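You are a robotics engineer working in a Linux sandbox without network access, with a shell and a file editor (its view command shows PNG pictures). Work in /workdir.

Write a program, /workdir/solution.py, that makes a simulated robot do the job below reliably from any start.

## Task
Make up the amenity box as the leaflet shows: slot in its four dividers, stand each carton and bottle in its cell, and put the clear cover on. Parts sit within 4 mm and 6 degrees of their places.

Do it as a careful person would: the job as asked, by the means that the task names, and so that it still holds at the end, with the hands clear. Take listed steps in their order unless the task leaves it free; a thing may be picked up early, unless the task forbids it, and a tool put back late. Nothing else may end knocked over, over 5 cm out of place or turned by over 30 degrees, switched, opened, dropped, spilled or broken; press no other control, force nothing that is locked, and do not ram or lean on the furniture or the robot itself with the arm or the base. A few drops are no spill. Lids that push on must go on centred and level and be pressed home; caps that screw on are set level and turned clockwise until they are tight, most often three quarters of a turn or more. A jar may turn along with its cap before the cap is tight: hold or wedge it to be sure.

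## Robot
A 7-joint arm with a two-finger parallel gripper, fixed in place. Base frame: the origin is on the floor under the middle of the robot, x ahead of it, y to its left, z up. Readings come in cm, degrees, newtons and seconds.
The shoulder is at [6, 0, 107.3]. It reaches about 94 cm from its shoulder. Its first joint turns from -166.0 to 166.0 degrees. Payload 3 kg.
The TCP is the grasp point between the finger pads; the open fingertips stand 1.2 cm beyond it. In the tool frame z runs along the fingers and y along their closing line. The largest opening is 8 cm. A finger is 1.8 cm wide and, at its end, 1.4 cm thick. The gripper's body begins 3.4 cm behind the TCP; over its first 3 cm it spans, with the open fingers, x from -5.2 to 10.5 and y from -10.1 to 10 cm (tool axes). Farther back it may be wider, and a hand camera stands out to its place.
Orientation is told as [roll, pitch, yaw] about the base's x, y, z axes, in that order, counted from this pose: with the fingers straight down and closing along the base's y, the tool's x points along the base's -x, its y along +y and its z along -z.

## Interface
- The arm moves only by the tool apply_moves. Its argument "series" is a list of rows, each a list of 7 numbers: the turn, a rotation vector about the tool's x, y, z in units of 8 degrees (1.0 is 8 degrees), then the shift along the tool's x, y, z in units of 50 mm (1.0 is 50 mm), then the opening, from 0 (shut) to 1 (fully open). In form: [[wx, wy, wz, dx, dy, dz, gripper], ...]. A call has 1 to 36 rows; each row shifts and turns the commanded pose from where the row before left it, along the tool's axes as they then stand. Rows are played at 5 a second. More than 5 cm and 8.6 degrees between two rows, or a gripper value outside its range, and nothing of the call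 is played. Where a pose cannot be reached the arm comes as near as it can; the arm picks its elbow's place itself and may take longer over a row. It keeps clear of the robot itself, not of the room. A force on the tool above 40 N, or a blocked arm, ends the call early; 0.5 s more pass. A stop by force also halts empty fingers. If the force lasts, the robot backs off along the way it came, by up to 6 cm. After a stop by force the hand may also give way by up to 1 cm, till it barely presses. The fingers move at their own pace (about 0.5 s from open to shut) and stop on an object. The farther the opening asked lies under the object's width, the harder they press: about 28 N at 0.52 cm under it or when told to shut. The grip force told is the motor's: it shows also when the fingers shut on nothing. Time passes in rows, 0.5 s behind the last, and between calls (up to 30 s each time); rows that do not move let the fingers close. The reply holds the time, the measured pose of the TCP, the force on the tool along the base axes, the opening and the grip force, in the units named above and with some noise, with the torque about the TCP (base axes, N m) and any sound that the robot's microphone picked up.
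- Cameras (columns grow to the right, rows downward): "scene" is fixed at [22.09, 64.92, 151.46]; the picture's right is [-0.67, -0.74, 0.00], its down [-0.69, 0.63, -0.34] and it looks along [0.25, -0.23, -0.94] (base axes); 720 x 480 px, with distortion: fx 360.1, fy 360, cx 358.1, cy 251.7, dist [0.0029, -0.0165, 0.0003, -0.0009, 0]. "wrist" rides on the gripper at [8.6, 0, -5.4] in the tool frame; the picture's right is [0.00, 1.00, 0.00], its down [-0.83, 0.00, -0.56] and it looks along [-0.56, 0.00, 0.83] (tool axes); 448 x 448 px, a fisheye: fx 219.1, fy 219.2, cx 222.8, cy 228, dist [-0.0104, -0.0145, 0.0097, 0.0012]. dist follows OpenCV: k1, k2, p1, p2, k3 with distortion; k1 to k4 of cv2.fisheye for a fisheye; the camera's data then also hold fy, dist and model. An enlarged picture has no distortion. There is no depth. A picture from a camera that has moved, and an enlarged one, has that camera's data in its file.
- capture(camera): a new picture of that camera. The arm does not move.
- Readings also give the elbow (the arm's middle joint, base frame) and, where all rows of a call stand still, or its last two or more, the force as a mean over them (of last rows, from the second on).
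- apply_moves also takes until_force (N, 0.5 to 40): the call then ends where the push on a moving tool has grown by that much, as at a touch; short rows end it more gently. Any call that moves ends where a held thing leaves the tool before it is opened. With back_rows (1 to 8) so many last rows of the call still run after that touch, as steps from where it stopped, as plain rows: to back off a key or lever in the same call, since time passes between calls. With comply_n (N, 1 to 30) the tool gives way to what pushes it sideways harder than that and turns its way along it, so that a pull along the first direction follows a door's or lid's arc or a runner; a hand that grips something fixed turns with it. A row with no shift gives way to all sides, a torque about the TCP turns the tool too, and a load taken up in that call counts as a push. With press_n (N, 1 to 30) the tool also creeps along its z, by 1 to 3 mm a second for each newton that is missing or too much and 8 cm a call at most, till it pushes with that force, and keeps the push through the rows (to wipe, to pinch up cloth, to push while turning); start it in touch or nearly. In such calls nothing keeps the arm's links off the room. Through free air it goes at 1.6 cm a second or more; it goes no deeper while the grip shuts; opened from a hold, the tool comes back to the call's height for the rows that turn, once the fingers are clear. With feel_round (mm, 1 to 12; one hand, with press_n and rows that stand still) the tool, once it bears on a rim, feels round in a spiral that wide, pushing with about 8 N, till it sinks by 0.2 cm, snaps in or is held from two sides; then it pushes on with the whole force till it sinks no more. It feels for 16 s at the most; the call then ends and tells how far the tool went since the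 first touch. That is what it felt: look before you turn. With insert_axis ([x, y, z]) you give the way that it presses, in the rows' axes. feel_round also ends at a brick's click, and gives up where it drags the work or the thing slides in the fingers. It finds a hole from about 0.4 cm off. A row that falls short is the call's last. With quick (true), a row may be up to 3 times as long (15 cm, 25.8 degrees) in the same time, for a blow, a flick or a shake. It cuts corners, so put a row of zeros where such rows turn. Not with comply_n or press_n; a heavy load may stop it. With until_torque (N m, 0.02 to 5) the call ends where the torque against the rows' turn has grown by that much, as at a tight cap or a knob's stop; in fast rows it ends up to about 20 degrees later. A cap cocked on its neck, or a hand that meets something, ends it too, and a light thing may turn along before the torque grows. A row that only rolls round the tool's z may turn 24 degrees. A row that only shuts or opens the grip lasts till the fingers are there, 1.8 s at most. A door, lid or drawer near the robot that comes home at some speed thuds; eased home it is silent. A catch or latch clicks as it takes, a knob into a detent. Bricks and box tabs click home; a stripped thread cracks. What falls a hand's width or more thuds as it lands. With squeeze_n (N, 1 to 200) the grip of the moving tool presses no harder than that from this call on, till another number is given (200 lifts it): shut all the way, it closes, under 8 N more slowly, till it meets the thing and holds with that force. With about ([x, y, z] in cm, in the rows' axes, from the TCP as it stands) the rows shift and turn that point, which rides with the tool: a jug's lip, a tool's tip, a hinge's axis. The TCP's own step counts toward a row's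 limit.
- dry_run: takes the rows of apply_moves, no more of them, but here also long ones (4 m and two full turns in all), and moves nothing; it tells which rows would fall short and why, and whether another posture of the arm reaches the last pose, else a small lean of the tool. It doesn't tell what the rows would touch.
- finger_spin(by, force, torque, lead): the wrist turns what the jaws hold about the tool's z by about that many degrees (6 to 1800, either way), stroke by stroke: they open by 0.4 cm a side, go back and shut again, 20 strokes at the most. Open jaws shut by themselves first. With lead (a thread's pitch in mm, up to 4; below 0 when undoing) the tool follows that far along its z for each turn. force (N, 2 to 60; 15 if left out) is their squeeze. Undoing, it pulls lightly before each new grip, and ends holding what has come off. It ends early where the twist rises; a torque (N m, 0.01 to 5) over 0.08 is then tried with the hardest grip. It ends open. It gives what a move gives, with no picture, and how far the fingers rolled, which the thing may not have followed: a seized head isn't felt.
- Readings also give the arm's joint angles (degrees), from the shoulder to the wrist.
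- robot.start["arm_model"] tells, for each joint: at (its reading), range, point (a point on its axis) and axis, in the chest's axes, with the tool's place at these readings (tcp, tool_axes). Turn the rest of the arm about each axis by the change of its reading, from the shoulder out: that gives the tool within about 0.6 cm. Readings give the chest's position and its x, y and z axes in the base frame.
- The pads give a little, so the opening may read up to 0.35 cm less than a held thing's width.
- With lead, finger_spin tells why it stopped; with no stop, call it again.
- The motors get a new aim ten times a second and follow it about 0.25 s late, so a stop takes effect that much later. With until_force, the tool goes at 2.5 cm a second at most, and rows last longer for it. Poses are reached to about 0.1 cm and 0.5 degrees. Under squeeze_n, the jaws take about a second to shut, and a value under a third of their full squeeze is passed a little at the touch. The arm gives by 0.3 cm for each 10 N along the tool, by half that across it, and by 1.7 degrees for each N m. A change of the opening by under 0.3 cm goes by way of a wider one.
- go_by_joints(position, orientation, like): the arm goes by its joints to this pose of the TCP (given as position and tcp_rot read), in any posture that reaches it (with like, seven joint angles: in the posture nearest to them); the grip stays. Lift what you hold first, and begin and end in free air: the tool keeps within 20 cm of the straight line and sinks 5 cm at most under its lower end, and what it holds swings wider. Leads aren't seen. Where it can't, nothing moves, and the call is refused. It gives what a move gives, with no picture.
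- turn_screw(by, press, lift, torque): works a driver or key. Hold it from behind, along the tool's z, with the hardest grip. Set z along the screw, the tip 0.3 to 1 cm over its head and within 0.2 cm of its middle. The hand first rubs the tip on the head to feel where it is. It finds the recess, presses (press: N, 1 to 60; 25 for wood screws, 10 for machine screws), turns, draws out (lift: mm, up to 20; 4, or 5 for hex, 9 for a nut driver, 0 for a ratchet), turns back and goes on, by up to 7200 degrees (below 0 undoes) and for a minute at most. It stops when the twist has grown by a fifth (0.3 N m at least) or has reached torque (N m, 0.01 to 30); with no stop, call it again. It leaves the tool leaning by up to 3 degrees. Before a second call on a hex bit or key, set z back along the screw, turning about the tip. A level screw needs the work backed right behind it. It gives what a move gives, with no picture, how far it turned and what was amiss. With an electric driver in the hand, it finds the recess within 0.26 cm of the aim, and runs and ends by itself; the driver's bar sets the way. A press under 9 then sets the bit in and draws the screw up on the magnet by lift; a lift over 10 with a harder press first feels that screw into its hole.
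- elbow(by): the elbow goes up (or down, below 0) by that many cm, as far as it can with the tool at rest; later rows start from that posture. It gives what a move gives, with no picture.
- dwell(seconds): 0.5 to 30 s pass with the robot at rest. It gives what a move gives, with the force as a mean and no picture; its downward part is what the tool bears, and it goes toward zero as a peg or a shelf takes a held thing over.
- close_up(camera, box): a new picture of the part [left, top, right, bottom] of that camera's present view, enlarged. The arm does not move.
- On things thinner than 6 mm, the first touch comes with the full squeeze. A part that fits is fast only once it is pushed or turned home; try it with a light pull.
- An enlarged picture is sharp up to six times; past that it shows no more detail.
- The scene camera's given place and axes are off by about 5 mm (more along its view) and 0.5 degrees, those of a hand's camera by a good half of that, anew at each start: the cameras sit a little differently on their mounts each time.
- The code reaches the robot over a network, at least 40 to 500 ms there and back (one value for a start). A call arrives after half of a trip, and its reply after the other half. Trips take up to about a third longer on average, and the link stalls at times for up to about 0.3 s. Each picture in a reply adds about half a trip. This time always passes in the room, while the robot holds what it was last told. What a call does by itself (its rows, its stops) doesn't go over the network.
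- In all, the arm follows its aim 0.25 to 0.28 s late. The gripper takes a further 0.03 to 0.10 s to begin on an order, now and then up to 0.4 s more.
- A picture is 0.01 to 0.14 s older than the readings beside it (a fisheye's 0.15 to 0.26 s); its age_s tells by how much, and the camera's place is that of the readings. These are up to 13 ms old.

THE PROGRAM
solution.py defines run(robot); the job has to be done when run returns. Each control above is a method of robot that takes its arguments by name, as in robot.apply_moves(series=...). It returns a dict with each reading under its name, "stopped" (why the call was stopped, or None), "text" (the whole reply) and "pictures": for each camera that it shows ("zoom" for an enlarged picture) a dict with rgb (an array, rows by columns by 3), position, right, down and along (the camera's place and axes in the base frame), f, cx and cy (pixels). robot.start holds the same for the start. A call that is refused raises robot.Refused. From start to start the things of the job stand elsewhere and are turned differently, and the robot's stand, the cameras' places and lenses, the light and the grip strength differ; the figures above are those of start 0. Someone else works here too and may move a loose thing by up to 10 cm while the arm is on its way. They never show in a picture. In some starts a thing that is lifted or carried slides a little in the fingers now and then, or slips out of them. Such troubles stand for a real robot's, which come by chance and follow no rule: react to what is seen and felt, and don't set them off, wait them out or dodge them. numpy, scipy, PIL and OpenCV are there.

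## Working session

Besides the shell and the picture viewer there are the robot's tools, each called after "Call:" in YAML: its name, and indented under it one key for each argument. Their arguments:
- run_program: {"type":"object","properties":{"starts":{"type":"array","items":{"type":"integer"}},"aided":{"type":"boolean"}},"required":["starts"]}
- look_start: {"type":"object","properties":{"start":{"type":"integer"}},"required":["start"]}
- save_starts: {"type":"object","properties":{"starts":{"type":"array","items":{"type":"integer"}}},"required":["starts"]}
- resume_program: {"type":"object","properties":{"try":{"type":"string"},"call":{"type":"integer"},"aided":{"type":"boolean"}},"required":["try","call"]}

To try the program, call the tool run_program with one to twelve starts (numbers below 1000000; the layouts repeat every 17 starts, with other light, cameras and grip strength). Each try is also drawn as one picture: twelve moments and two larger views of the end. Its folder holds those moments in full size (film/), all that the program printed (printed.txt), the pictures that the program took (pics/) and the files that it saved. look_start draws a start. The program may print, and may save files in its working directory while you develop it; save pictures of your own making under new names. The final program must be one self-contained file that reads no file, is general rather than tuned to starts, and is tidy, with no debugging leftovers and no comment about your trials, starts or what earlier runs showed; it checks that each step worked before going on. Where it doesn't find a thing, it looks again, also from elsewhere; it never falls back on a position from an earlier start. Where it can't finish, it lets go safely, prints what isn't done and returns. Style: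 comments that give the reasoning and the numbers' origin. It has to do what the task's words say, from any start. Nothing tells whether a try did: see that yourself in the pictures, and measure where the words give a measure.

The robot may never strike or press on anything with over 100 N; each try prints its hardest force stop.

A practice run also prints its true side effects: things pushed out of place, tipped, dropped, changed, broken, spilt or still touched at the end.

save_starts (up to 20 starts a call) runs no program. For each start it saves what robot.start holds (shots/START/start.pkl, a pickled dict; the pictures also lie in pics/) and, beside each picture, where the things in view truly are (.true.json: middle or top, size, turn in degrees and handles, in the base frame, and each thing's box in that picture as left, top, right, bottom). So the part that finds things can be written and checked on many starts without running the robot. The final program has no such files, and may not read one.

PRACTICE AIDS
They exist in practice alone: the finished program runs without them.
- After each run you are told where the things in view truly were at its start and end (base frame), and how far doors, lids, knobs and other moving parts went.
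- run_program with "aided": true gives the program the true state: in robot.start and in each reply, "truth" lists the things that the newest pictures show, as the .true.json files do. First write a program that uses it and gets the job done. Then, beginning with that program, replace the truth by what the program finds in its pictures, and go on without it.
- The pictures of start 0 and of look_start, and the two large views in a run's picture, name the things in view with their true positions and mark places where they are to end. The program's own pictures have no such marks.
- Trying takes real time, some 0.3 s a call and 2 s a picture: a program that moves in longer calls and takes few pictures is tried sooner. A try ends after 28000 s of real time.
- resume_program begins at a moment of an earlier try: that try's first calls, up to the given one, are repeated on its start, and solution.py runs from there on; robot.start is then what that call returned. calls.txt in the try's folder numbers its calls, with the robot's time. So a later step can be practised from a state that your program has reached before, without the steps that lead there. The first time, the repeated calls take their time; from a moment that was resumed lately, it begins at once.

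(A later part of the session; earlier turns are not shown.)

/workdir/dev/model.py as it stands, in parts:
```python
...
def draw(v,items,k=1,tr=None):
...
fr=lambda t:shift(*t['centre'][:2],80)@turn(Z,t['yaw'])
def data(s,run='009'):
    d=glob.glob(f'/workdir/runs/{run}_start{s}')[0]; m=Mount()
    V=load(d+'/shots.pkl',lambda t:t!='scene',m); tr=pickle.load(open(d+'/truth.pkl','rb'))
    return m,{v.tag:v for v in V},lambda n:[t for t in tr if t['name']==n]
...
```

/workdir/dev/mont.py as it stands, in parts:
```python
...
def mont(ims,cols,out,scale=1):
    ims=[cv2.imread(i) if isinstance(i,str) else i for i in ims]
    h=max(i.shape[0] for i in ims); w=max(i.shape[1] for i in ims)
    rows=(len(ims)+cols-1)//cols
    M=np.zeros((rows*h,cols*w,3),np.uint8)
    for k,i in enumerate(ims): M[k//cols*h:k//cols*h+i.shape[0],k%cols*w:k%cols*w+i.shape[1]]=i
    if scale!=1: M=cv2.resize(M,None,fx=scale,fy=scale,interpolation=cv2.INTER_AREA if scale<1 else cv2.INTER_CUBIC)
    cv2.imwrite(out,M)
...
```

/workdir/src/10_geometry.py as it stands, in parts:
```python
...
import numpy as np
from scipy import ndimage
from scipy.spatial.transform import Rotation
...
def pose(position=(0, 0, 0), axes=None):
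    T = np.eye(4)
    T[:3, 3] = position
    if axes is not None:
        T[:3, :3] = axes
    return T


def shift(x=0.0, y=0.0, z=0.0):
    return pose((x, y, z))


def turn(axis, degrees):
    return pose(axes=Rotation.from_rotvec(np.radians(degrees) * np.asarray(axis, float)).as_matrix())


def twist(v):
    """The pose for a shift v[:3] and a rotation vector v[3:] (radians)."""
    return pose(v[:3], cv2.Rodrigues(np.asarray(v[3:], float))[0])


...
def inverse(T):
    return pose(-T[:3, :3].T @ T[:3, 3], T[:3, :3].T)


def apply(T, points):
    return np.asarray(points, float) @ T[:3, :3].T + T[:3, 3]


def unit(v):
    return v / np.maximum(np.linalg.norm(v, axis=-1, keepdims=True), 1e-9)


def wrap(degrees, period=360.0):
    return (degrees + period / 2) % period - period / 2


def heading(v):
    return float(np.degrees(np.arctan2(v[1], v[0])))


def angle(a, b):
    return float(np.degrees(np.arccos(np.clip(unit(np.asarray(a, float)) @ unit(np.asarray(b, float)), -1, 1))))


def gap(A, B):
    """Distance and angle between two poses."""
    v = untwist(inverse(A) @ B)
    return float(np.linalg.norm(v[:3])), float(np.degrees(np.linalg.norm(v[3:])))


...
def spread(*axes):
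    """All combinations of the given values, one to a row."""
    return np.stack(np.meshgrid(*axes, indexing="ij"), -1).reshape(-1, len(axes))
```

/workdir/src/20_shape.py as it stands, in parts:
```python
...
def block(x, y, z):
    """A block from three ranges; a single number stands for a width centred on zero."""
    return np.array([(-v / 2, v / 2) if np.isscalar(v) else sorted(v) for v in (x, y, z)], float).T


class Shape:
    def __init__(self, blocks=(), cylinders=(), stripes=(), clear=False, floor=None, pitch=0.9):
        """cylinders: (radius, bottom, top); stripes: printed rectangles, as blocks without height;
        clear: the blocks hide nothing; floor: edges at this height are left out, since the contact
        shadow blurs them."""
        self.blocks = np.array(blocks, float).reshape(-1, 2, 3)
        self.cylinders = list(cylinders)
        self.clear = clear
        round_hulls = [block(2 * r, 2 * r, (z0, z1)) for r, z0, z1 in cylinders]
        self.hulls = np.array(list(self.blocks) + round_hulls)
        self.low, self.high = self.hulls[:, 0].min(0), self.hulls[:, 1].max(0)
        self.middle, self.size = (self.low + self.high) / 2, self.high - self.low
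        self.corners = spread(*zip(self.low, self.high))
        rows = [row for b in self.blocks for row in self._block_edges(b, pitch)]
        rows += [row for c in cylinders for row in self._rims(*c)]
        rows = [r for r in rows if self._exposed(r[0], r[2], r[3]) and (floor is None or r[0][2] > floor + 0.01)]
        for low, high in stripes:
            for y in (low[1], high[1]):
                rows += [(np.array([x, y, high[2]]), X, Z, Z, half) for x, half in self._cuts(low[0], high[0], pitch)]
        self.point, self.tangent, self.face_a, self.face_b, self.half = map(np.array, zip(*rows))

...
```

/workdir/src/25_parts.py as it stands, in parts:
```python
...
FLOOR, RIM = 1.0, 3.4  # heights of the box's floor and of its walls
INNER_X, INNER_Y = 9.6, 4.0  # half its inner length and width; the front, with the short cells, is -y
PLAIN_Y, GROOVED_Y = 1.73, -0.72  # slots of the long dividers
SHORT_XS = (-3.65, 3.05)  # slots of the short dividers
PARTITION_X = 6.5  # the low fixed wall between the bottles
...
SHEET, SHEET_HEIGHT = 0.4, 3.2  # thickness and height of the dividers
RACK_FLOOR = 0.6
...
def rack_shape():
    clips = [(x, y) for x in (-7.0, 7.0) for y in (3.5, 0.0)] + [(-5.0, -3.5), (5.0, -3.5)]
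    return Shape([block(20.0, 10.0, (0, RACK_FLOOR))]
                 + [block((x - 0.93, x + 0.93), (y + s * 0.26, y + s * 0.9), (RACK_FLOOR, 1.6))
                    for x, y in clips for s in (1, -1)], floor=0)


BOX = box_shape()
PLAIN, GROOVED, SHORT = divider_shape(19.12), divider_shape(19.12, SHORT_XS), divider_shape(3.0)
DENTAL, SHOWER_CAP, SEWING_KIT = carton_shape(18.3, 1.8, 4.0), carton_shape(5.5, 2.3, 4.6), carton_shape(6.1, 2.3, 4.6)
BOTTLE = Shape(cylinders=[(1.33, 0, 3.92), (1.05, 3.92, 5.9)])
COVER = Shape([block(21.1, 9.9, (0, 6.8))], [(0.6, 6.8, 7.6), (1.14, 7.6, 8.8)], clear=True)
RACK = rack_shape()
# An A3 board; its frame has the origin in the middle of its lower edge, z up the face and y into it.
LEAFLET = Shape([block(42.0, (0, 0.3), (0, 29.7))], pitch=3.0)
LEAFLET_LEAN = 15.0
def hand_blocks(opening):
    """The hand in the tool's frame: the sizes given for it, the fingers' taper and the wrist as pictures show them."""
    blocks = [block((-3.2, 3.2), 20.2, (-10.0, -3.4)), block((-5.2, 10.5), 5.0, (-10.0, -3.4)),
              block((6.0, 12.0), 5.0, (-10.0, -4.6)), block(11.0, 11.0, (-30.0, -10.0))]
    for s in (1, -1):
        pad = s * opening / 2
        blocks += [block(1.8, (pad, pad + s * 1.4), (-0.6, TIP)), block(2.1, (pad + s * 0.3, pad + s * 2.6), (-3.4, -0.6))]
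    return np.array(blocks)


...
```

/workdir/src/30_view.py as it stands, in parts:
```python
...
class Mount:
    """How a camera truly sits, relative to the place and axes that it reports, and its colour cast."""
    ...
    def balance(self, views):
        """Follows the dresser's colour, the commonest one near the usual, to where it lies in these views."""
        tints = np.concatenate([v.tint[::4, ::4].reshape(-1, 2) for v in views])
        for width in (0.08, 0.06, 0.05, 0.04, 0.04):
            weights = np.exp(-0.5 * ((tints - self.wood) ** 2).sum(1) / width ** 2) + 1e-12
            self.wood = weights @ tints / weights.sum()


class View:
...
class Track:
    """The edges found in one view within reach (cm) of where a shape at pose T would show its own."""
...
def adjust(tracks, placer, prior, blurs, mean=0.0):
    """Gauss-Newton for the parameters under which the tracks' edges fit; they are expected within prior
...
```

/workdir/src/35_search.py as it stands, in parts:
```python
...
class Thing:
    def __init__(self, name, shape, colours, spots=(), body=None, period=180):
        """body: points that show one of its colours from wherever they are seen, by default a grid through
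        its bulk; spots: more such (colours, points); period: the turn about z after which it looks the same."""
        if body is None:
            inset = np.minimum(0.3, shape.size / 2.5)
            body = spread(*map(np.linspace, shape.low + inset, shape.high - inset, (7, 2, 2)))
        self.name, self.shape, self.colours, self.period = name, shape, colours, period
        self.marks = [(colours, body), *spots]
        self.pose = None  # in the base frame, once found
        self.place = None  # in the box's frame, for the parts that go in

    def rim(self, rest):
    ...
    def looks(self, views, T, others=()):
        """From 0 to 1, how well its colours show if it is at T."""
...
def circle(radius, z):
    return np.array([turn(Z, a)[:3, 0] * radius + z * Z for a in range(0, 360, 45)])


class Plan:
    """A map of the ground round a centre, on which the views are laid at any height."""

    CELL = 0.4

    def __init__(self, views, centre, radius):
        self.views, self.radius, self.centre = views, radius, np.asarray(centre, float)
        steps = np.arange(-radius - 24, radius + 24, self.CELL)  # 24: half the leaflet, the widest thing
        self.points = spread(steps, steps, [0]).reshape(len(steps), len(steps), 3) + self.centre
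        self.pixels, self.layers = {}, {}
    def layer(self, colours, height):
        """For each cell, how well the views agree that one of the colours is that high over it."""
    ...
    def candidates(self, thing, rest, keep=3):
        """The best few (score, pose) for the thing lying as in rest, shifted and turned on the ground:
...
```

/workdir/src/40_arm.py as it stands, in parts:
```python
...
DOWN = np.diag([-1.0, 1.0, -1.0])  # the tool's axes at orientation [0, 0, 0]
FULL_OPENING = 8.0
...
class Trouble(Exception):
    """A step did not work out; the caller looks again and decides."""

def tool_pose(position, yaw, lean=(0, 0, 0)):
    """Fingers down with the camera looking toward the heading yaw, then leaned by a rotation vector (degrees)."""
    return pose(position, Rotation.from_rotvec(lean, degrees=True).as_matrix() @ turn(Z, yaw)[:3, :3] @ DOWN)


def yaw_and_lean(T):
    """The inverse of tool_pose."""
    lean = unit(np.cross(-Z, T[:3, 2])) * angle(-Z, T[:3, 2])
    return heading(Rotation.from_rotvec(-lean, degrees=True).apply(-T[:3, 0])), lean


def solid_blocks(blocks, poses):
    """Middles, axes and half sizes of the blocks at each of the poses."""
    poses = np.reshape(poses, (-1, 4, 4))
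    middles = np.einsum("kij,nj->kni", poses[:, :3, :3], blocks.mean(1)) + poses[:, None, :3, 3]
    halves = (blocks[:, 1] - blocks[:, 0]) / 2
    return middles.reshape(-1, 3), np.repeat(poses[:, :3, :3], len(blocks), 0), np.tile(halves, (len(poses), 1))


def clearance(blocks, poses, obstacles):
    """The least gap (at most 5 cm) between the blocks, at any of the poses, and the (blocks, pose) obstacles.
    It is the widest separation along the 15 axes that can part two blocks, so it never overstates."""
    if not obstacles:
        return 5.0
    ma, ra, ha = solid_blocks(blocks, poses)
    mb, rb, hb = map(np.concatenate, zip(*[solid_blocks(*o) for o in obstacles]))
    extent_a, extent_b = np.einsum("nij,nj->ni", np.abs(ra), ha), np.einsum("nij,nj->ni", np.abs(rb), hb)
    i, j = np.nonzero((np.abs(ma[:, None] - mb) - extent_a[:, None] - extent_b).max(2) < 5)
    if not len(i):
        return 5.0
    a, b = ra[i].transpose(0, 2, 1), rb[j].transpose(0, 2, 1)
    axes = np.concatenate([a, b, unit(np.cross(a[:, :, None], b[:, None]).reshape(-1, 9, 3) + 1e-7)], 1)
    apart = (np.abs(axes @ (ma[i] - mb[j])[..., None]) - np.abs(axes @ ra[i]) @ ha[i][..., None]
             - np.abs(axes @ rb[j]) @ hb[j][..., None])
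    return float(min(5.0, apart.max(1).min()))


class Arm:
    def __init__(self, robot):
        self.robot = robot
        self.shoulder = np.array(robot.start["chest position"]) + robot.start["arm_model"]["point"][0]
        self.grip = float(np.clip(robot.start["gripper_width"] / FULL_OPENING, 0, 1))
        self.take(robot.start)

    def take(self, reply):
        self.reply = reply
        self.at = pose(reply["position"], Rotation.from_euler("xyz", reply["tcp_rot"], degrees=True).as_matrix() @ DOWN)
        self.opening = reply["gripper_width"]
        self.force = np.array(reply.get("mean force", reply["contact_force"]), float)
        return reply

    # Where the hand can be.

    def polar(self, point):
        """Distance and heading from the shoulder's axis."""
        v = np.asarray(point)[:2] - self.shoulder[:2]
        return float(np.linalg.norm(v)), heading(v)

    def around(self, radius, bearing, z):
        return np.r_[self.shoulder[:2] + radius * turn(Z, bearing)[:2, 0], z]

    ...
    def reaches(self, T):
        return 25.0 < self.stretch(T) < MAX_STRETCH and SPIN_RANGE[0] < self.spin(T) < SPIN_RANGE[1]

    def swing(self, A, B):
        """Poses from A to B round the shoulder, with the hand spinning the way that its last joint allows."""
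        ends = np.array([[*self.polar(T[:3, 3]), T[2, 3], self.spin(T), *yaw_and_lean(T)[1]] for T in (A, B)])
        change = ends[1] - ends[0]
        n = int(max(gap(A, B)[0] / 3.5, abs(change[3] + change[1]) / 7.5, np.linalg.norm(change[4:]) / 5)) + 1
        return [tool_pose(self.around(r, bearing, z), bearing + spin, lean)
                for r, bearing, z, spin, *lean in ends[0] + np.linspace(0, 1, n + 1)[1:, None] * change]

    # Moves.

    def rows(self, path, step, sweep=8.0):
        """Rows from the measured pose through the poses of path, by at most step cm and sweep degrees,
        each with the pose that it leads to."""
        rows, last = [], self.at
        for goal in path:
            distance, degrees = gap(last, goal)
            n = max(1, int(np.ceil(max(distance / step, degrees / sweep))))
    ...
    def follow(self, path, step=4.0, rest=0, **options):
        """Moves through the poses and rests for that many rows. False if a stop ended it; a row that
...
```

```bash
cd /workdir && python3 - <<'P'
s=open('src/20_shape.py').read()
s=s.replace("""        round_hulls = [block(2 * r, 2 * r, (z0, z1)) for r, z0, z1 in cylinders]
""","""        round_hulls = [block(a * r, b * r, (z0, z1)) for r, z0, z1 in cylinders for a, b in ((2, 1), (1, 2), (1.6, 1.6))]
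""")
open('src/20_shape.py','w').write(s)

s=open('src/40_arm.py').read()
a=s.index('def tool_pose'); b=s.index('class Arm')
s=s[:a]+'''def tool_pose(position, yaw, lean=(0, 0, 0)):
    """Fingers down and leaned by a rotation vector (degrees), then turned till the camera looks toward yaw."""
    return pose(position, turn(Z, yaw)[:3, :3] @ Rotation.from_rotvec(lean, degrees=True).as_matrix() @ DOWN)


def yaw_and_lean(T):
    """The inverse of tool_pose."""
    lean = unit(np.cross(-Z, T[:3, 2])) * angle(-Z, T[:3, 2])
    yaw = heading(Rotation.from_rotvec(-lean, degrees=True).apply(-T[:3, 0]))
    return yaw, turn(Z, -yaw)[:3, :3] @ lean


def solid_blocks(blocks, poses):
    """Middles, axes and half sizes of the blocks at each of the poses."""
    poses = np.reshape(poses, (-1, 4, 4))
    middles = np.einsum("kij,nj->kni", poses[:, :3, :3], blocks.mean(1)) + poses[:, None, :3, 3]
    halves = (blocks[:, 1] - blocks[:, 0]) / 2
    return middles.reshape(-1, 3), np.repeat(poses[:, :3, :3], len(blocks), 0), np.tile(halves, (len(poses), 1))


class Obstacles:
    ENOUGH = 2.0  # wider gaps are not told apart

    def __init__(self, solids):
        """solids: (blocks, pose) pairs."""
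        self.middles, self.axes, self.halves = map(np.concatenate, zip(*[solid_blocks(*s) for s in solids]))
        self.extents = np.einsum("nij,nj->ni", np.abs(self.axes), self.halves)

    def clearance(self, blocks, poses):
        """The least gap to the blocks at any of the poses, below zero where they overlap. It is the
        widest separation along the 15 axes that can part two blocks, so it never overstates."""
        middles, axes, halves = solid_blocks(blocks, poses)
        extents = np.einsum("nij,nj->ni", np.abs(axes), halves)
        i, j = np.nonzero((np.abs(middles[:, None] - self.middles) - extents[:, None] - self.extents).max(2) < self.ENOUGH)
        if not len(i):
            return self.ENOUGH
        a, b = axes[i].transpose(0, 2, 1), self.axes[j].transpose(0, 2, 1)
        ways = np.concatenate([a, b, unit(np.cross(a[:, :, None], b[:, None]).reshape(-1, 9, 3) + 1e-7)], 1)
        apart = (np.abs(ways @ (middles[i] - self.middles[j])[..., None]) - np.abs(ways @ axes[i]) @ halves[i][..., None]
                 - np.abs(ways @ self.axes[j]) @ self.halves[j][..., None])
        return float(min(self.ENOUGH, apart.max(1).min()))


'''+s[b:]
s=s.replace('''        self.take(robot.start)

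    def take(self, reply):
        self.reply = reply
        self.at = pose(reply["position"], Rotation.from_euler("xyz", reply["tcp_rot"], degrees=True).as_matrix() @ DOWN)
''','''        self.bias = np.eye(4)
        self.take(robot.start)

    def take(self, reply):
        self.reply = reply
        axes = Rotation.from_euler("xyz", reply["tcp_rot"], degrees=True).as_matrix() @ DOWN
        self.at = pose(reply["position"], axes) @ self.bias
''')
s=s.replace('''        return reply

    # Where''','''        return reply

    def correct(self, T):
        """The readings stray up to 1 mm from the pose that a picture tells, which is the one that the parts are seen from."""
        self.bias, self.at = self.bias @ inverse(self.at) @ T, T

    # Where''')
a=s.index('    def swing('); b=s.index('    # Moves.')
s=s[:a]+'''    def swing(self, A, B):
        """Poses from A to B, with the hand spinning the way that its last joint allows. The line is straight,
        which keeps a load over the dresser, unless it is long enough to cut in toward the robot."""
        ends = np.array([[*T[:3, 3], *self.polar(T[:3, 3]), self.spin(T), *yaw_and_lean(T)[1]] for T in (A, B)])
        change = ends[1] - ends[0]
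        n = int(max(gap(A, B)[0] / 3.5, abs(change[4] + change[5]) / 7.5, np.linalg.norm(change[6:]) / 5)) + 1
        return [tool_pose((x, y, z) if abs(change[4]) < 75 else self.around(r, bearing, z), bearing + spin, lean)
                for x, y, z, r, bearing, spin, *lean in ends[0] + np.linspace(0, 1, n + 1)[1:, None] * change]

'''+s[b:]
open('src/40_arm.py','w').write(s)

s=open('src/35_search.py').read()
s=s.replace("def __init__(self, name, shape, colours, spots=(), body=None, period=180):","def __init__(self, name, shape, colours, spots=(), body=None, period=180, place=None, upright=np.eye(4)):")
s=s.replace('''period: the turn about z after which it looks the same."""''','''period: the turn about z after which it looks the same;
        place: where it belongs, in the box's frame; upright: how it stands on level ground."""''')
s=s.replace('''        self.pose = None  # in the base frame, once found
        self.place = None  # in the box's frame, for the parts that go in
''','''        self.place, self.upright = place, upright
        self.pose = None  # in the base frame, once found
        self.packed = False
''')
s=s.replace('''class Plan:
    """A map''','''def fixtures():
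    """The leaflet, the box and the rack."""
    lean = turn(X, -LEAFLET_LEAN)
    apron = apply(inverse(lean), np.r_[spread(np.linspace(-20, 20, 9), [-0.8], [0]), spread((-21.8, 21.8), (0.3, 1.5), [0])])
    margin = np.r_[spread(np.linspace(-20.3, 20.3, 9), [0], (0.7, 2.5)), spread((-20.3, 20.3), [0], (5, 8))]
    tray = np.r_[spread(np.linspace(-11, 11, 7), (-5.2, 0, 5.2), [FLOOR]), spread((-9.8, 0, 9.8), (-4.2, 4.2), [RIM - 0.2])]
    return (Thing("leaflet", LEAFLET, ("white",), [(("wood",), apron)], margin, period=360, upright=lean),
            Thing("box", BOX, ("tan",), body=tray),
            Thing("rack", RACK, ("yellow",), body=spread(np.linspace(-9.6, 9.6, 7), (-4.6, -1.8, 1.8, 4.6), [RACK_FLOOR])))


def parts():
    """What goes into the box, in the leaflet's order, each centred in the slot or cell that the leaflet draws it in."""
    def cell(left, right, front, back):
        return shift((left + right) / 2, (front + back) / 2, FLOOR)

    def bottle(name, left, right):
        spots = [(("white",), circle(0.7, 5.8)), (("yellow",), circle(1.2, 4.1))]
        return Thing(name, BOTTLE, ("white", "yellow"), spots, np.r_[circle(1, 0.5), circle(1, 3)], 0, cell(left, right, *row))

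    half, (first, second) = SHEET / 2, SHORT_XS
    row = (-INNER_Y, GROOVED_Y - half)
    return [
        Thing("plain long divider", PLAIN, ("white", "grey"), place=shift(0, PLAIN_Y, FLOOR)),
        Thing("grooved long divider", GROOVED, ("grey",), period=360, place=shift(0, GROOVED_Y, FLOOR)),
        Thing("left short divider", SHORT, ("grey",), place=cell(first, first, *row) @ turn(Z, 90)),
        Thing("right short divider", SHORT, ("grey",), place=cell(second, second, *row) @ turn(Z, 90)),
        Thing("blue dental kit", DENTAL, ("blue",), place=cell(0, 0, PLAIN_Y + half, INNER_Y)),
        Thing("green dental kit", DENTAL, ("green",), place=cell(0, 0, GROOVED_Y + half, PLAIN_Y - half)),
        Thing("shower cap", SHOWER_CAP, ("pink",), place=cell(-INNER_X, first - half, *row)),
        Thing("sewing kit", SEWING_KIT, ("orange",), place=cell(first + half, second - half, *row)),
        bottle("left bottle", second + half, PARTITION_X - 0.15),
        bottle("right bottle", PARTITION_X + 0.15, INNER_X),
        Thing("cover", COVER, ("misty",), [(("brass",), circle(0.6, 8.7))],
              spread(np.linspace(-10, 10, 7), (-4.4, 4.4), (0.4, 6.4)), place=shift(z=FLOOR)),
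    ]


class Plan:
    """A map''')
open('src/35_search.py','w').write(s)
s=open('src/25_parts.py').read()
s=s.replace("RACK = rack_shape()\n","""RACK = rack_shape()
IN_RACK = [shift(x, y, RACK_FLOOR) for x, y in ((0, 3.5), (0, 0), (-5, -3.5), (5, -3.5))]  # the four dividers, in order
""")
open('src/25_parts.py','w').write(s)
P
cat > src/50_bench.py <<'P'
# ----------------------------------------------------------------------------------------------
# What is known of the dresser and the things on it, how it is found out, and the way between them.
# ----------------------------------------------------------------------------------------------

DRESSER_HEIGHT = 80.0  # a first guess for the search; calibrate() measures it
# From here the whole depth of the dresser shows above the fingers, which pass over the 29 cm leaflet.
SURVEY_RADIUS, SURVEY_HEIGHT = 62.0, 36.0
CARRY_HEIGHT = 8.0  # 1 cm over the tallest part but the cover's knob, wherever it may have been moved to


def raised(T, by):
    return shift(z=by) @ T


def footing(T):
    """The level frame at T's origin, in which a thing on the ground slides and turns."""
    along = T[:3, 0] if abs(T[2, 0]) < 0.7 else T[:3, 1]
    return pose(T[:3, 3]) @ turn(Z, heading(along))


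class Eye:
    """The wrist camera."""

    def __init__(self, robot, arm):
        self.robot, self.arm, self.mount = robot, arm, Mount()
        self.lens = View(robot.start["pictures"]["wrist"], self.mount)
        self.seat = inverse(arm.at) @ self.lens.told

    def view(self, picture):
        view = View(picture, self.mount, opening=self.arm.opening)
        view.hand = view.told @ inverse(self.seat)
        self.arm.correct(view.hand)
        return view

    def wide(self):
        return self.view(self.robot.capture(camera="wrist")["pictures"]["wrist"])

    def close(self, points):
        """An enlarged picture round the points, as far as they lie inside the lens's disc."""
        pixels = self.lens.pixels(apply(inverse(self.arm.at @ self.seat @ self.mount.fix), points))
        low, high = np.clip([pixels.min(0) - 10, pixels.max(0) + 10], 30, self.lens.size - 30)
        grow = np.maximum(0, 50 - (high - low)) / 2
        box = [float(v) for v in (*(low - grow), *(high + grow))]
        return self.view(self.robot.close_up(camera="wrist", box=box)["pictures"]["zoom"])


class Bench:
    def __init__(self, robot):
        self.robot, self.arm = robot, Arm(robot)
        self.eye = Eye(robot, self.arm)
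        self.leaflet, self.box, self.rack = fixtures()
        self.parts = parts()
        self.ground = DRESSER_HEIGHT
        self.top = None  # the dresser's top: its middle with y toward the wall, and its half length and depth
        self.load = None  # the part in the hand, and its pose in the tool's frame

    # What stands where.

    def standing(self, but=()):
        skip = [*but, *(self.load or ())[:1]]
        return [t for t in (self.leaflet, self.box, self.rack, *self.parts) if t.pose is not None and t not in skip]

    def screens(self, *but):
        """What may hide a thing from the camera."""
        load = [(self.load[0].shape, self.arm.at @ self.load[1])] if self.load and self.load[0] not in but else []
        return [(t.shape, t.pose) for t in self.standing(but)] + load

    def obstacles(self, *but):
        solids = [(t.shape.hulls, t.pose) for t in self.standing(but)]
        if self.leaflet.pose is not None:  # 3 mm thicker in front for the doubt in its place, and with its prop behind
            solids.append((np.array([block(42.6, (-0.3, 0), (0, 30)), block(20.0, (0, 12), (0, 22))]), self.leaflet.pose))
        if self.top is None:
            return Obstacles(solids + [(block(400, 400, (-9, 0))[None], shift(z=self.ground))])
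        T, (length, depth) = self.top
        return Obstacles(solids + [(np.array([block(2 * length + 2, 2 * depth + 2, (-80, 0)),
                                              block(400, (depth, depth + 20), (-80, 150))]), T)])

    def move_box(self, T):
        """The parts in the box go along with it."""
        for part in self.parts:
            if part.packed:
                part.pose = T @ inverse(self.box.pose) @ part.pose
        self.box.pose = T

    # The way.

    def route(self, goal):
        """Up, across and down to the goal: as low as is clear, and drawn in toward the robot where the leaflet is near."""
        arm, obstacles = self.arm, self.obstacles()
        bodies = [(hand_blocks(max(arm.opening, arm.grip * FULL_OPENING)), np.eye(4))]
        if self.load:
            bodies.append((self.load[0].shape.hulls, self.load[1]))
        corners = np.concatenate([apply(T, spread(*b.T)) for blocks, T in bodies for b in blocks])
        hang = max(-(corners @ T[2, :3]).min() for T in (arm.at, goal))
        lowest = self.ground + CARRY_HEIGHT + hang
        for rise, pull in sorted(itertools.product((0, 2.5, 6, 12, 22), (0, 4, 9, 16)), key=sum):
            ends = [raised(T, max(0, lowest + rise - T[2, 3])) for T in (arm.at, goal)]
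            inner = [shift(*(-pull * unit((T[:3, 3] - arm.shoulder)[:2]))) @ T for T in ends]
            across = arm.swing(*inner)
            if pull:
                across = arm.swing(ends[0], inner[0]) + across + arm.swing(inner[1], ends[1])
            if (all(map(arm.reaches, across[:-1]))
                    and all(obstacles.clearance(blocks, np.array(across) @ T) > 0.8 for blocks, T in bodies)):
                # Each corner comes twice: the arm lags, and would cut it without that pause.
                return [ends[0], ends[0], *across, ends[1], goal]
        raise Trouble("there is no clear way for the hand")

    def go(self, goal):
        if not self.arm.follow(self.route(goal), rest=2):
            raise Trouble(f"the move was stopped: {self.arm.reply['stopped']}")

    # Finding things.

    def judge(self, thing, views, T, slide, swivel):
        """Fits the thing, sliding and swivelling on its ground from T. Returns how well edges and colours agree, and its pose."""
        screens = self.screens(thing)
        T, share = fit(views, thing.shape, T, (slide, slide, 0, 0, 0, swivel if thing.period else 0), screens, footing(T))
        return share * thing.looks(views, T, screens), T

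    def find(self, thing, plan, views, rests=None):
        """The best (agreement, pose) among the plan's candidates that stand clear of the other things."""
        others = Obstacles([(t.shape.hulls, t.pose) for t in self.standing([thing])] + [(block(1, 1, 1)[None], np.eye(4))])
        found = [(0.0, None)]
        for rest in rests or [thing.upright]:
            for _, T in plan.candidates(thing, rest):
                if others.clearance(thing.shape.hulls, T) > -0.8:
                    found.append(self.judge(thing, views, T, 1.2, np.clip(60 / thing.shape.size[0], 3, 12)))
        return max(found, key=lambda f: f[0])

    def first_bearing(self):
        """Where the box or a long carton shows best in the first pictures."""
        views = [View(self.robot.start["pictures"]["scene"], Mount()), self.eye.wide()]
        plan = Plan(views, [*self.arm.shoulder[:2], self.ground], 90)
        marked = [self.box] + [p for p in self.parts if p.shape is DENTAL]
        found = [c for thing in marked for c in plan.candidates(thing, thing.upright, 1)]
        return self.arm.polar((max(found, key=lambda c: c[0])[1] if found else self.arm.at)[:3, 3])[1]

    def overview(self, bearing, radius=SURVEY_RADIUS, spin=0.0):
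        """A wide and an enlarged picture from high up."""
        self.go(tool_pose(self.arm.around(radius, bearing, self.ground + SURVEY_HEIGHT), bearing + spin))
        field = [self.arm.around(r, bearing + d, self.ground) for r in (54, 95) for d in (-17, 17)]
        return self.eye.wide(), self.eye.close(field)

    def find_box(self):
        """Looks where the first pictures point, then farther and farther round. Returns the pictures."""
        first = self.first_bearing()
        for bearing in first + np.array([0, 30, -30, 65, -65, 100, -100, 140, -140]):
            if abs(bearing) < 150:
                wide, close = self.overview(bearing)
                self.eye.mount.balance([close])
                agreement, T = self.find(self.box, Plan([wide], self.arm.around(72, bearing, self.ground), 45), [close, wide])
                if agreement > 0.3:
                    self.box.pose = T
                    return
        raise Trouble("the box is nowhere to be seen")

    def outline_dresser(self, plan):
        """The smallest rectangle round the wood-coloured ground; the wall stands along its far side."""
        wood = ndimage.binary_opening(plan.layer(("wood",), 0) > 0.55, iterations=3)
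        labels, _ = ndimage.label(ndimage.binary_dilation(wood, iterations=12))
        patch = wood & (labels == np.argmax(np.bincount(labels[wood])))
        middle, sides, yaw = cv2.minAreaRect(plan.points[patch][:, :2].astype(np.float32))
        T = shift(*middle, self.ground) @ turn(Z, yaw + 90 * (sides[0] < sides[1]))
        if apply(inverse(T), self.arm.shoulder)[1] > 0:
            T = T @ turn(Z, 180)
        self.top = T, (max(sides) / 2, min(sides) / 2)

    def calibrate(self):
        """Measures how the camera sits on the hand, and the box's pose with the dresser's height. Spinning the
        hand tells the camera's sideways error from the box's, and leaning it does the same for the height."""
        arm, T, views = self.arm, self.box.pose, []
        radius, bearing = arm.polar(T[:3, 3])
        for spin, back, height, pitch in ((-85, 4, 16, 0), (0, 8, 13, -25), (0, 3, 16, 0), (85, 4, 16, 0), (180, 6, 16, 20)):
            for more in (0, 3, 6, 10):
                goal = tool_pose(arm.around(radius - back - more, bearing, self.ground + height), bearing + spin, pitch * Y)
                if arm.reaches(goal) and self.obstacles().clearance(hand_blocks(arm.opening), goal) > 1.2:
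                    self.go(goal)
                    views.append(self.eye.close(apply(T, BOX.corners)))
                    break
        # Only the ribs and the partition tell the box's front from its back.
        ways = [[fit([v], BOX, T @ turn(Z, yaw), (1.3, 1.3, 0.8, 0, 0, 3)) for v in views] for yaw in (0, 180)]
        fits = max(ways, key=lambda way: sum(share for _, share in way))
        if len(views) < 3 or np.mean([share for _, share in fits]) < 0.5:
            raise Trouble("the box does not show clearly")
        T = fits[0][0]

        def misses(x):
            seen = [inverse(v.pose @ twist(x[4:])) @ T @ twist([*x[:3], 0, 0, x[3]]) for v in views]
            return np.concatenate([(apply(S, BOX.corners) - apply(inverse(v.pose) @ F, BOX.corners)).ravel()
                                   for S, v, (F, _) in zip(seen, views, fits)] + [x[4:7] * 0.1, x[7:] * 10])

        x = least_squares(misses, np.zeros(10), loss="soft_l1", f_scale=0.1).x
        T, self.eye.mount.fix = T @ twist([*x[:3], 0, 0, x[3]]), self.eye.mount.fix @ twist(x[4:])
        for reach, blurs in ((0.4, (0.1, 0.05)), (0.2, (0.04, 0.02)), (0.2, (0.02,))):
            x, _ = adjust([Track(v, BOX, T, reach) for v in views],
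                          lambda x: [inverse(v.pose @ twist(x[6:])) @ T @ twist(x[:6]) for v in views],
                          [1, 1, 1, 0, 0, 0.05, 0.5, 0.5, 0.5, 0.01, 0.01, 0.01], blurs)
            T, self.eye.mount.fix = T @ twist(x[:6]), self.eye.mount.fix @ twist(x[6:])
        self.box.pose, self.ground = T, T[2, 3]

    def survey(self):
        """Finds everything. The parts lie within 40 degrees of the box, and each shows from two or three of the stops."""
        self.find_box()
        bearing = self.arm.polar(self.box.pose[:3, 3])[1]
        wides, closes = zip(*[self.overview(bearing + d) for d in (36, 18, 0, -18, -36)])
        self.eye.mount.balance(closes)
        plan = Plan(wides, self.box.pose[:3, 3], 55)
        self.outline_dresser(plan)
        self.leaflet.pose = self.find(self.leaflet, plan, closes)[1]
        self.box.pose = self.find(self.box, plan, closes)[1]
        self.calibrate()
        self.sort_out(Plan(wides, self.box.pose[:3, 3], 55), closes)

    def sort_out(self, plan, views):
        for thing in (self.leaflet, self.rack, *self.parts[:3:-1]):
            agreement, T = self.find(thing, plan, views)
            thing.pose = T if agreement > 0.2 else None
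        # The dividers tell which way round the rack stands.
        dividers = self.parts[:4]
        ways = [[self.judge(d, views, self.rack.pose @ turn(Z, yaw) @ T, 0.3, 1) for d, T in zip(dividers, IN_RACK)] for yaw in (0, 180)]
        way = int(np.argmax([sum(agreement for agreement, _ in way) for way in ways]))
        self.rack.pose = self.judge(self.rack, views, self.rack.pose @ turn(Z, 180 * way), 0.3, 1)[1]
        for divider, T in zip(dividers, IN_RACK):
            divider.pose = self.rack.pose @ T
P
sed -i 's/^from scipy import ndimage/from scipy import ndimage\nfrom scipy.optimize import least_squares/' src/10_geometry.py
cd dev && cat > t13.py <<'P'
from model import *
import time
S=[36,39,41,42,43,44,45,46,47,48,49,50]
cal=pickle.load(open('cal010.pkl','rb'))
NAMES={'box':'amenity box','rack':'divider rack','cover':'clear cover','shower cap':'shower cap carton','sewing kit':'sewing kit carton'}
def tname(n):
    return NAMES.get(n) or ('dental kit carton' if 'dental' in n else 'lotion bottle' if 'bottle' in n else 'short divider' if 'short' in n else n)
def err(th,by):
    if th.pose is None: return 'NONE'
    n=th.name; tr=[fr(t)@(shift(y=-7.25) if n=='leaflet' else turn(Z,90*(n=='rack'))) for t in by(tname(n))]
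    R=min(tr,key=lambda R:gap(R,th.pose)[0]); d=apply(inverse(R),th.pose[:3,3]); dy=wrap(heading(th.pose[:3,0])-heading(R[:3,0]),360 if n=='rack' else 180)*(th.period>0)
    return f'{d[0]:.1f},{d[1]:.1f},{dy:.0f}'
class Fake:
    def __init__(s): s.start=pickle.load(open('/workdir/shots/0/start.pkl','rb'))
if __name__=='__main__':
  for s in S[int(sys.argv[1]):int(sys.argv[2])]:
    m,V,by=data(s,'010'); t0=time.time(); b=Bench(Fake()); b.eye.mount=m
    wides=[V[f'survey{k}'] for k in range(5)]; closes=[V[f'surveyzoom{k}'] for k in range(5)]; m.balance(closes)
    m.fix,b.box.pose=cal[s]; plan=Plan(wides,b.box.pose[:3,3],55); b.outline_dresser(plan)
    ag={}; f0=b.find
    def f(th,*a):
        r=f0(th,*a); ag[th.name]=r[0]; return r
    b.find=f; b.sort_out(plan,closes)
    T,(l,d)=b.top; n=T[:3,1]
    print(s,round(time.time()-t0,1),f'top yaw {heading(n):.1f} {T[:3,3]@n-d:.1f}..{T[:3,3]@n+d:.1f} l {2*l:.0f}','; '.join(f'{t.name[:7]} {ag[t.name]:.2f} ({err(t,by)})' for t in b.standing() if t.name in ag))
P
export OMP_NUM_THREADS=1 OPENBLAS_NUM_THREADS=1; python3 t13.py 0 6 > /tmp/a & python3 t13.py 6 12 >/tmp/b; wait; cat /tmp/a /tmp/b
```

```text
36 11.9 top yaw 44.3 60.6..102.5 l 139 leaflet 0.71 (-0.0,0.2,-0); rack 0.52 (-0.1,-0.0,0); blue de 0.77 (-0.1,0.1,-0); green d 0.75 (-0.1,-0.1,-0); shower  0.75 (0.1,0.1,0); sewing  0.63 (0.1,-0.0,0); left bo 0.45 (0.1,-0.1,-0); right b 0.49 (0.1,-0.0,-0); cover 0.59 (-0.3,-0.1,-0)
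39 11.0 top yaw 45.0 51.1..92.1 l 139 leaflet 0.61 (-0.1,0.2,-0); rack 0.45 (-0.1,0.0,-0); blue de 0.71 (-0.0,-0.0,0); green d 0.77 (0.0,0.1,-0); shower  0.68 (0.1,0.1,-0); sewing  0.66 (-0.0,-0.1,0); left bo 0.47 (0.1,-0.1,0); right b 0.48 (-0.2,0.1,-0); cover 0.55 (-0.2,-0.1,1)
41 10.8 top yaw 45.0 51.3..92.3 l 138 leaflet 0.60 (0.1,0.3,0); rack 0.46 (-0.1,-0.0,-0); blue de 0.67 (-0.0,0.1,0); green d 0.80 (0.1,-0.1,0); shower  0.71 (0.1,0.1,-0); sewing  0.76 (-0.0,0.0,-0); left bo 0.46 (-0.0,0.1,-0); right b 0.51 (-0.0,0.1,0); cover 0.52 (-0.2,-0.1,-0)
42 11.4 top yaw 45.0 56.1..97.1 l 124 leaflet 0.63 (0.0,0.2,-0); rack 0.49 (-0.1,0.0,-0); blue de 0.73 (0.0,0.1,-0); green d 0.79 (-0.0,0.1,0); shower  0.78 (0.1,0.1,-0); sewing  0.66 (-0.1,-0.1,1); left bo 0.48 (0.0,-0.0,-0); right b 0.49 (-0.1,-0.0,0); cover 0.58 (-0.1,-0.1,-0)
43 11.1 top yaw 45.2 55.9..97.1 l 139 leaflet 0.63 (-0.0,0.2,-0); rack 0.46 (-0.2,0.1,0); blue de 0.68 (-0.2,0.1,0); green d 0.74 (0.0,-0.1,-0); shower  0.69 (0.2,-0.0,-0); sewing  0.67 (0.1,0.0,0); left bo 0.49 (-0.1,0.1,-0); right b 0.49 (0.1,-0.1,0); cover 0.52 (-0.3,-0.1,-0)
44 11.6 top yaw 44.6 60.7..102.4 l 138 leaflet 0.68 (0.0,0.3,-0); rack 0.46 (-0.1,-0.1,-0); blue de 0.70 (-0.1,0.0,-0); green d 0.74 (-0.0,0.1,0); shower  0.66 (0.0,-0.0,-0); sewing  0.52 (-0.1,0.1,0); left bo 0.50 (-0.1,0.1,-0); right b 0.51 (-0.1,-0.1,0); cover 0.57 (0.2,0.2,-0)
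45 11.6 top yaw 45.0 56.2..97.2 l 138 leaflet 0.65 (-0.0,0.3,0); rack 0.51 (-0.1,0.0,0); blue de 0.68 (-0.0,0.0,0); green d 0.69 (0.1,0.0,0); shower  0.69 (-0.0,-0.0,-1); sewing  0.61 (-0.1,0.1,1); left bo 0.46 (-0.0,0.0,0); right b 0.49 (-0.0,0.0,-0); cover 0.49 (-0.1,-0.0,0)
46 10.9 top yaw -45.0 51.2..92.2 l 138 leaflet 0.60 (-0.1,0.2,0); rack 0.43 (-0.1,0.1,1); blue de 0.69 (-0.1,0.1,0); green d 0.76 (-0.2,-0.1,0); shower  0.78 (-0.1,0.2,0); sewing  0.55 (-0.2,-0.0,0); left bo 0.47 (0.2,-0.0,-0); right b 0.53 (0.2,-0.0,-0); cover 0.52 (-0.2,-0.0,0)
47 11.0 top yaw 45.0 46.2..87.2 l 139 leaflet 0.55 (0.0,0.1,-0); rack 0.47 (-0.1,-0.0,0); blue de 0.75 (-0.0,0.1,0); green d 0.77 (-0.1,-0.1,0); shower  0.51 (0.0,0.2,-0); sewing  0.61 (-0.2,0.1,0); left bo 0.41 (0.1,0.1,0); right b 0.45 (-0.0,0.1,-0); cover 0.52 (0.1,0.1,0)
48 11.3 top yaw 45.2 56.2..97.1 l 138 rack 0.45 (0.0,0.1,0); blue de 0.62 (0.0,-0.0,-0); green d 0.73 (0.0,0.0,0); shower  0.72 (-0.1,-0.0,-0); sewing  0.55 (-0.0,-0.1,1); left bo 0.37 (-0.1,0.0,0); right b 0.45 (0.0,-0.0,-0); cover 0.48 (-0.1,-0.1,0)
49 10.5 top yaw 44.6 51.2..92.4 l 112 leaflet 0.54 (0.2,0.2,0); rack 0.45 (-0.0,-0.1,-0); blue de 0.77 (0.0,0.0,-0); green d 0.78 (0.2,0.0,-0); shower  0.78 (0.1,-0.1,1); sewing  0.56 (0.2,-0.0,-1); left bo 0.39 (0.1,-0.0,0); right b 0.51 (-0.2,0.0,0); cover 0.56 (-0.1,-0.1,-0)
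50 11.7 top yaw 44.7 55.9..97.1 l 139 leaflet 0.69 (0.3,0.2,-0); rack 0.28 (-0.0,-0.7,-0); blue de 0.68 (-0.1,0.1,0); green d 0.67 (-0.1,-0.1,-0); shower  0.75 (-0.3,-0.0,0); sewing  0.60 (0.0,-0.2,1); left bo 0.48 (-0.2,-0.0,0); right b 0.51 (0.0,0.2,-0); cover 0.56 (-0.1,-0.3,-1)
```

```bash
cd /workdir/dev && cat > t14.py <<'P'
from t13 import *
ims=[]
for s,nm in ((48,'leaflet'),(50,'rack')):
    m,V,by=data(s,'010'); b=Bench(Fake()); b.eye.mount=m
    wides=[V[f'survey{k}'] for k in range(5)]; closes=[V[f'surveyzoom{k}'] for k in range(5)]; m.balance(closes)
    m.fix,b.box.pose=cal[s]; plan=Plan(wides,b.box.pose[:3,3],55); th=getattr(b,nm)
    for sc,T in plan.candidates(th,th.upright,5):
        th.pose=T; e=err(th,by); th.pose=None; a,T2=b.judge(th,closes,T,1.2,3); th.pose=T2
        print(s,round(sc,2),e,round(Obstacles([(BOX.hulls,b.box.pose)]).clearance(th.shape.hulls,T),1),round(a,2),err(th,by)); th.pose=None
    T=plan.candidates(th,th.upright,5)[0][1]; T=b.judge(th,closes,T,1.2,3)[1]
    ims+=[draw(closes[k],[(th.shape,T)]) for k in ((2,3) if nm=='leaflet' else (3,4))]
mont(ims,4,'a.png',.85)
P
python3 t14.py
```

```text
48 0.72 52.9,11.5,-0 2.0 0.19 52.7,11.7,1
48 0.72 55.1,11.5,-0 2.0 0.19 54.9,11.8,1
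48 0.71 50.6,11.5,-0 2.0 0.18 49.4,11.9,2
48 0.68 48.3,11.5,-0 2.0 0.18 49.0,13.0,-3
48 0.65 -0.3,0.2,-0 2.0 0.61 0.1,0.3,0
50 0.59 -0.2,-0.2,2 2.0 0.28 -0.0,-0.7,-1
50 0.48 -0.2,-2.7,2 2.0 0.23 -0.0,-1.6,2
50 0.47 -3.3,-0.2,2 2.0 0.19 -2.4,-0.6,-0
50 0.44 2.4,-0.2,2 2.0 0.2 2.2,-0.6,-0
50 0.42 -6.4,-0.3,2 2.0 0.13 -7.5,-0.5,-1
```

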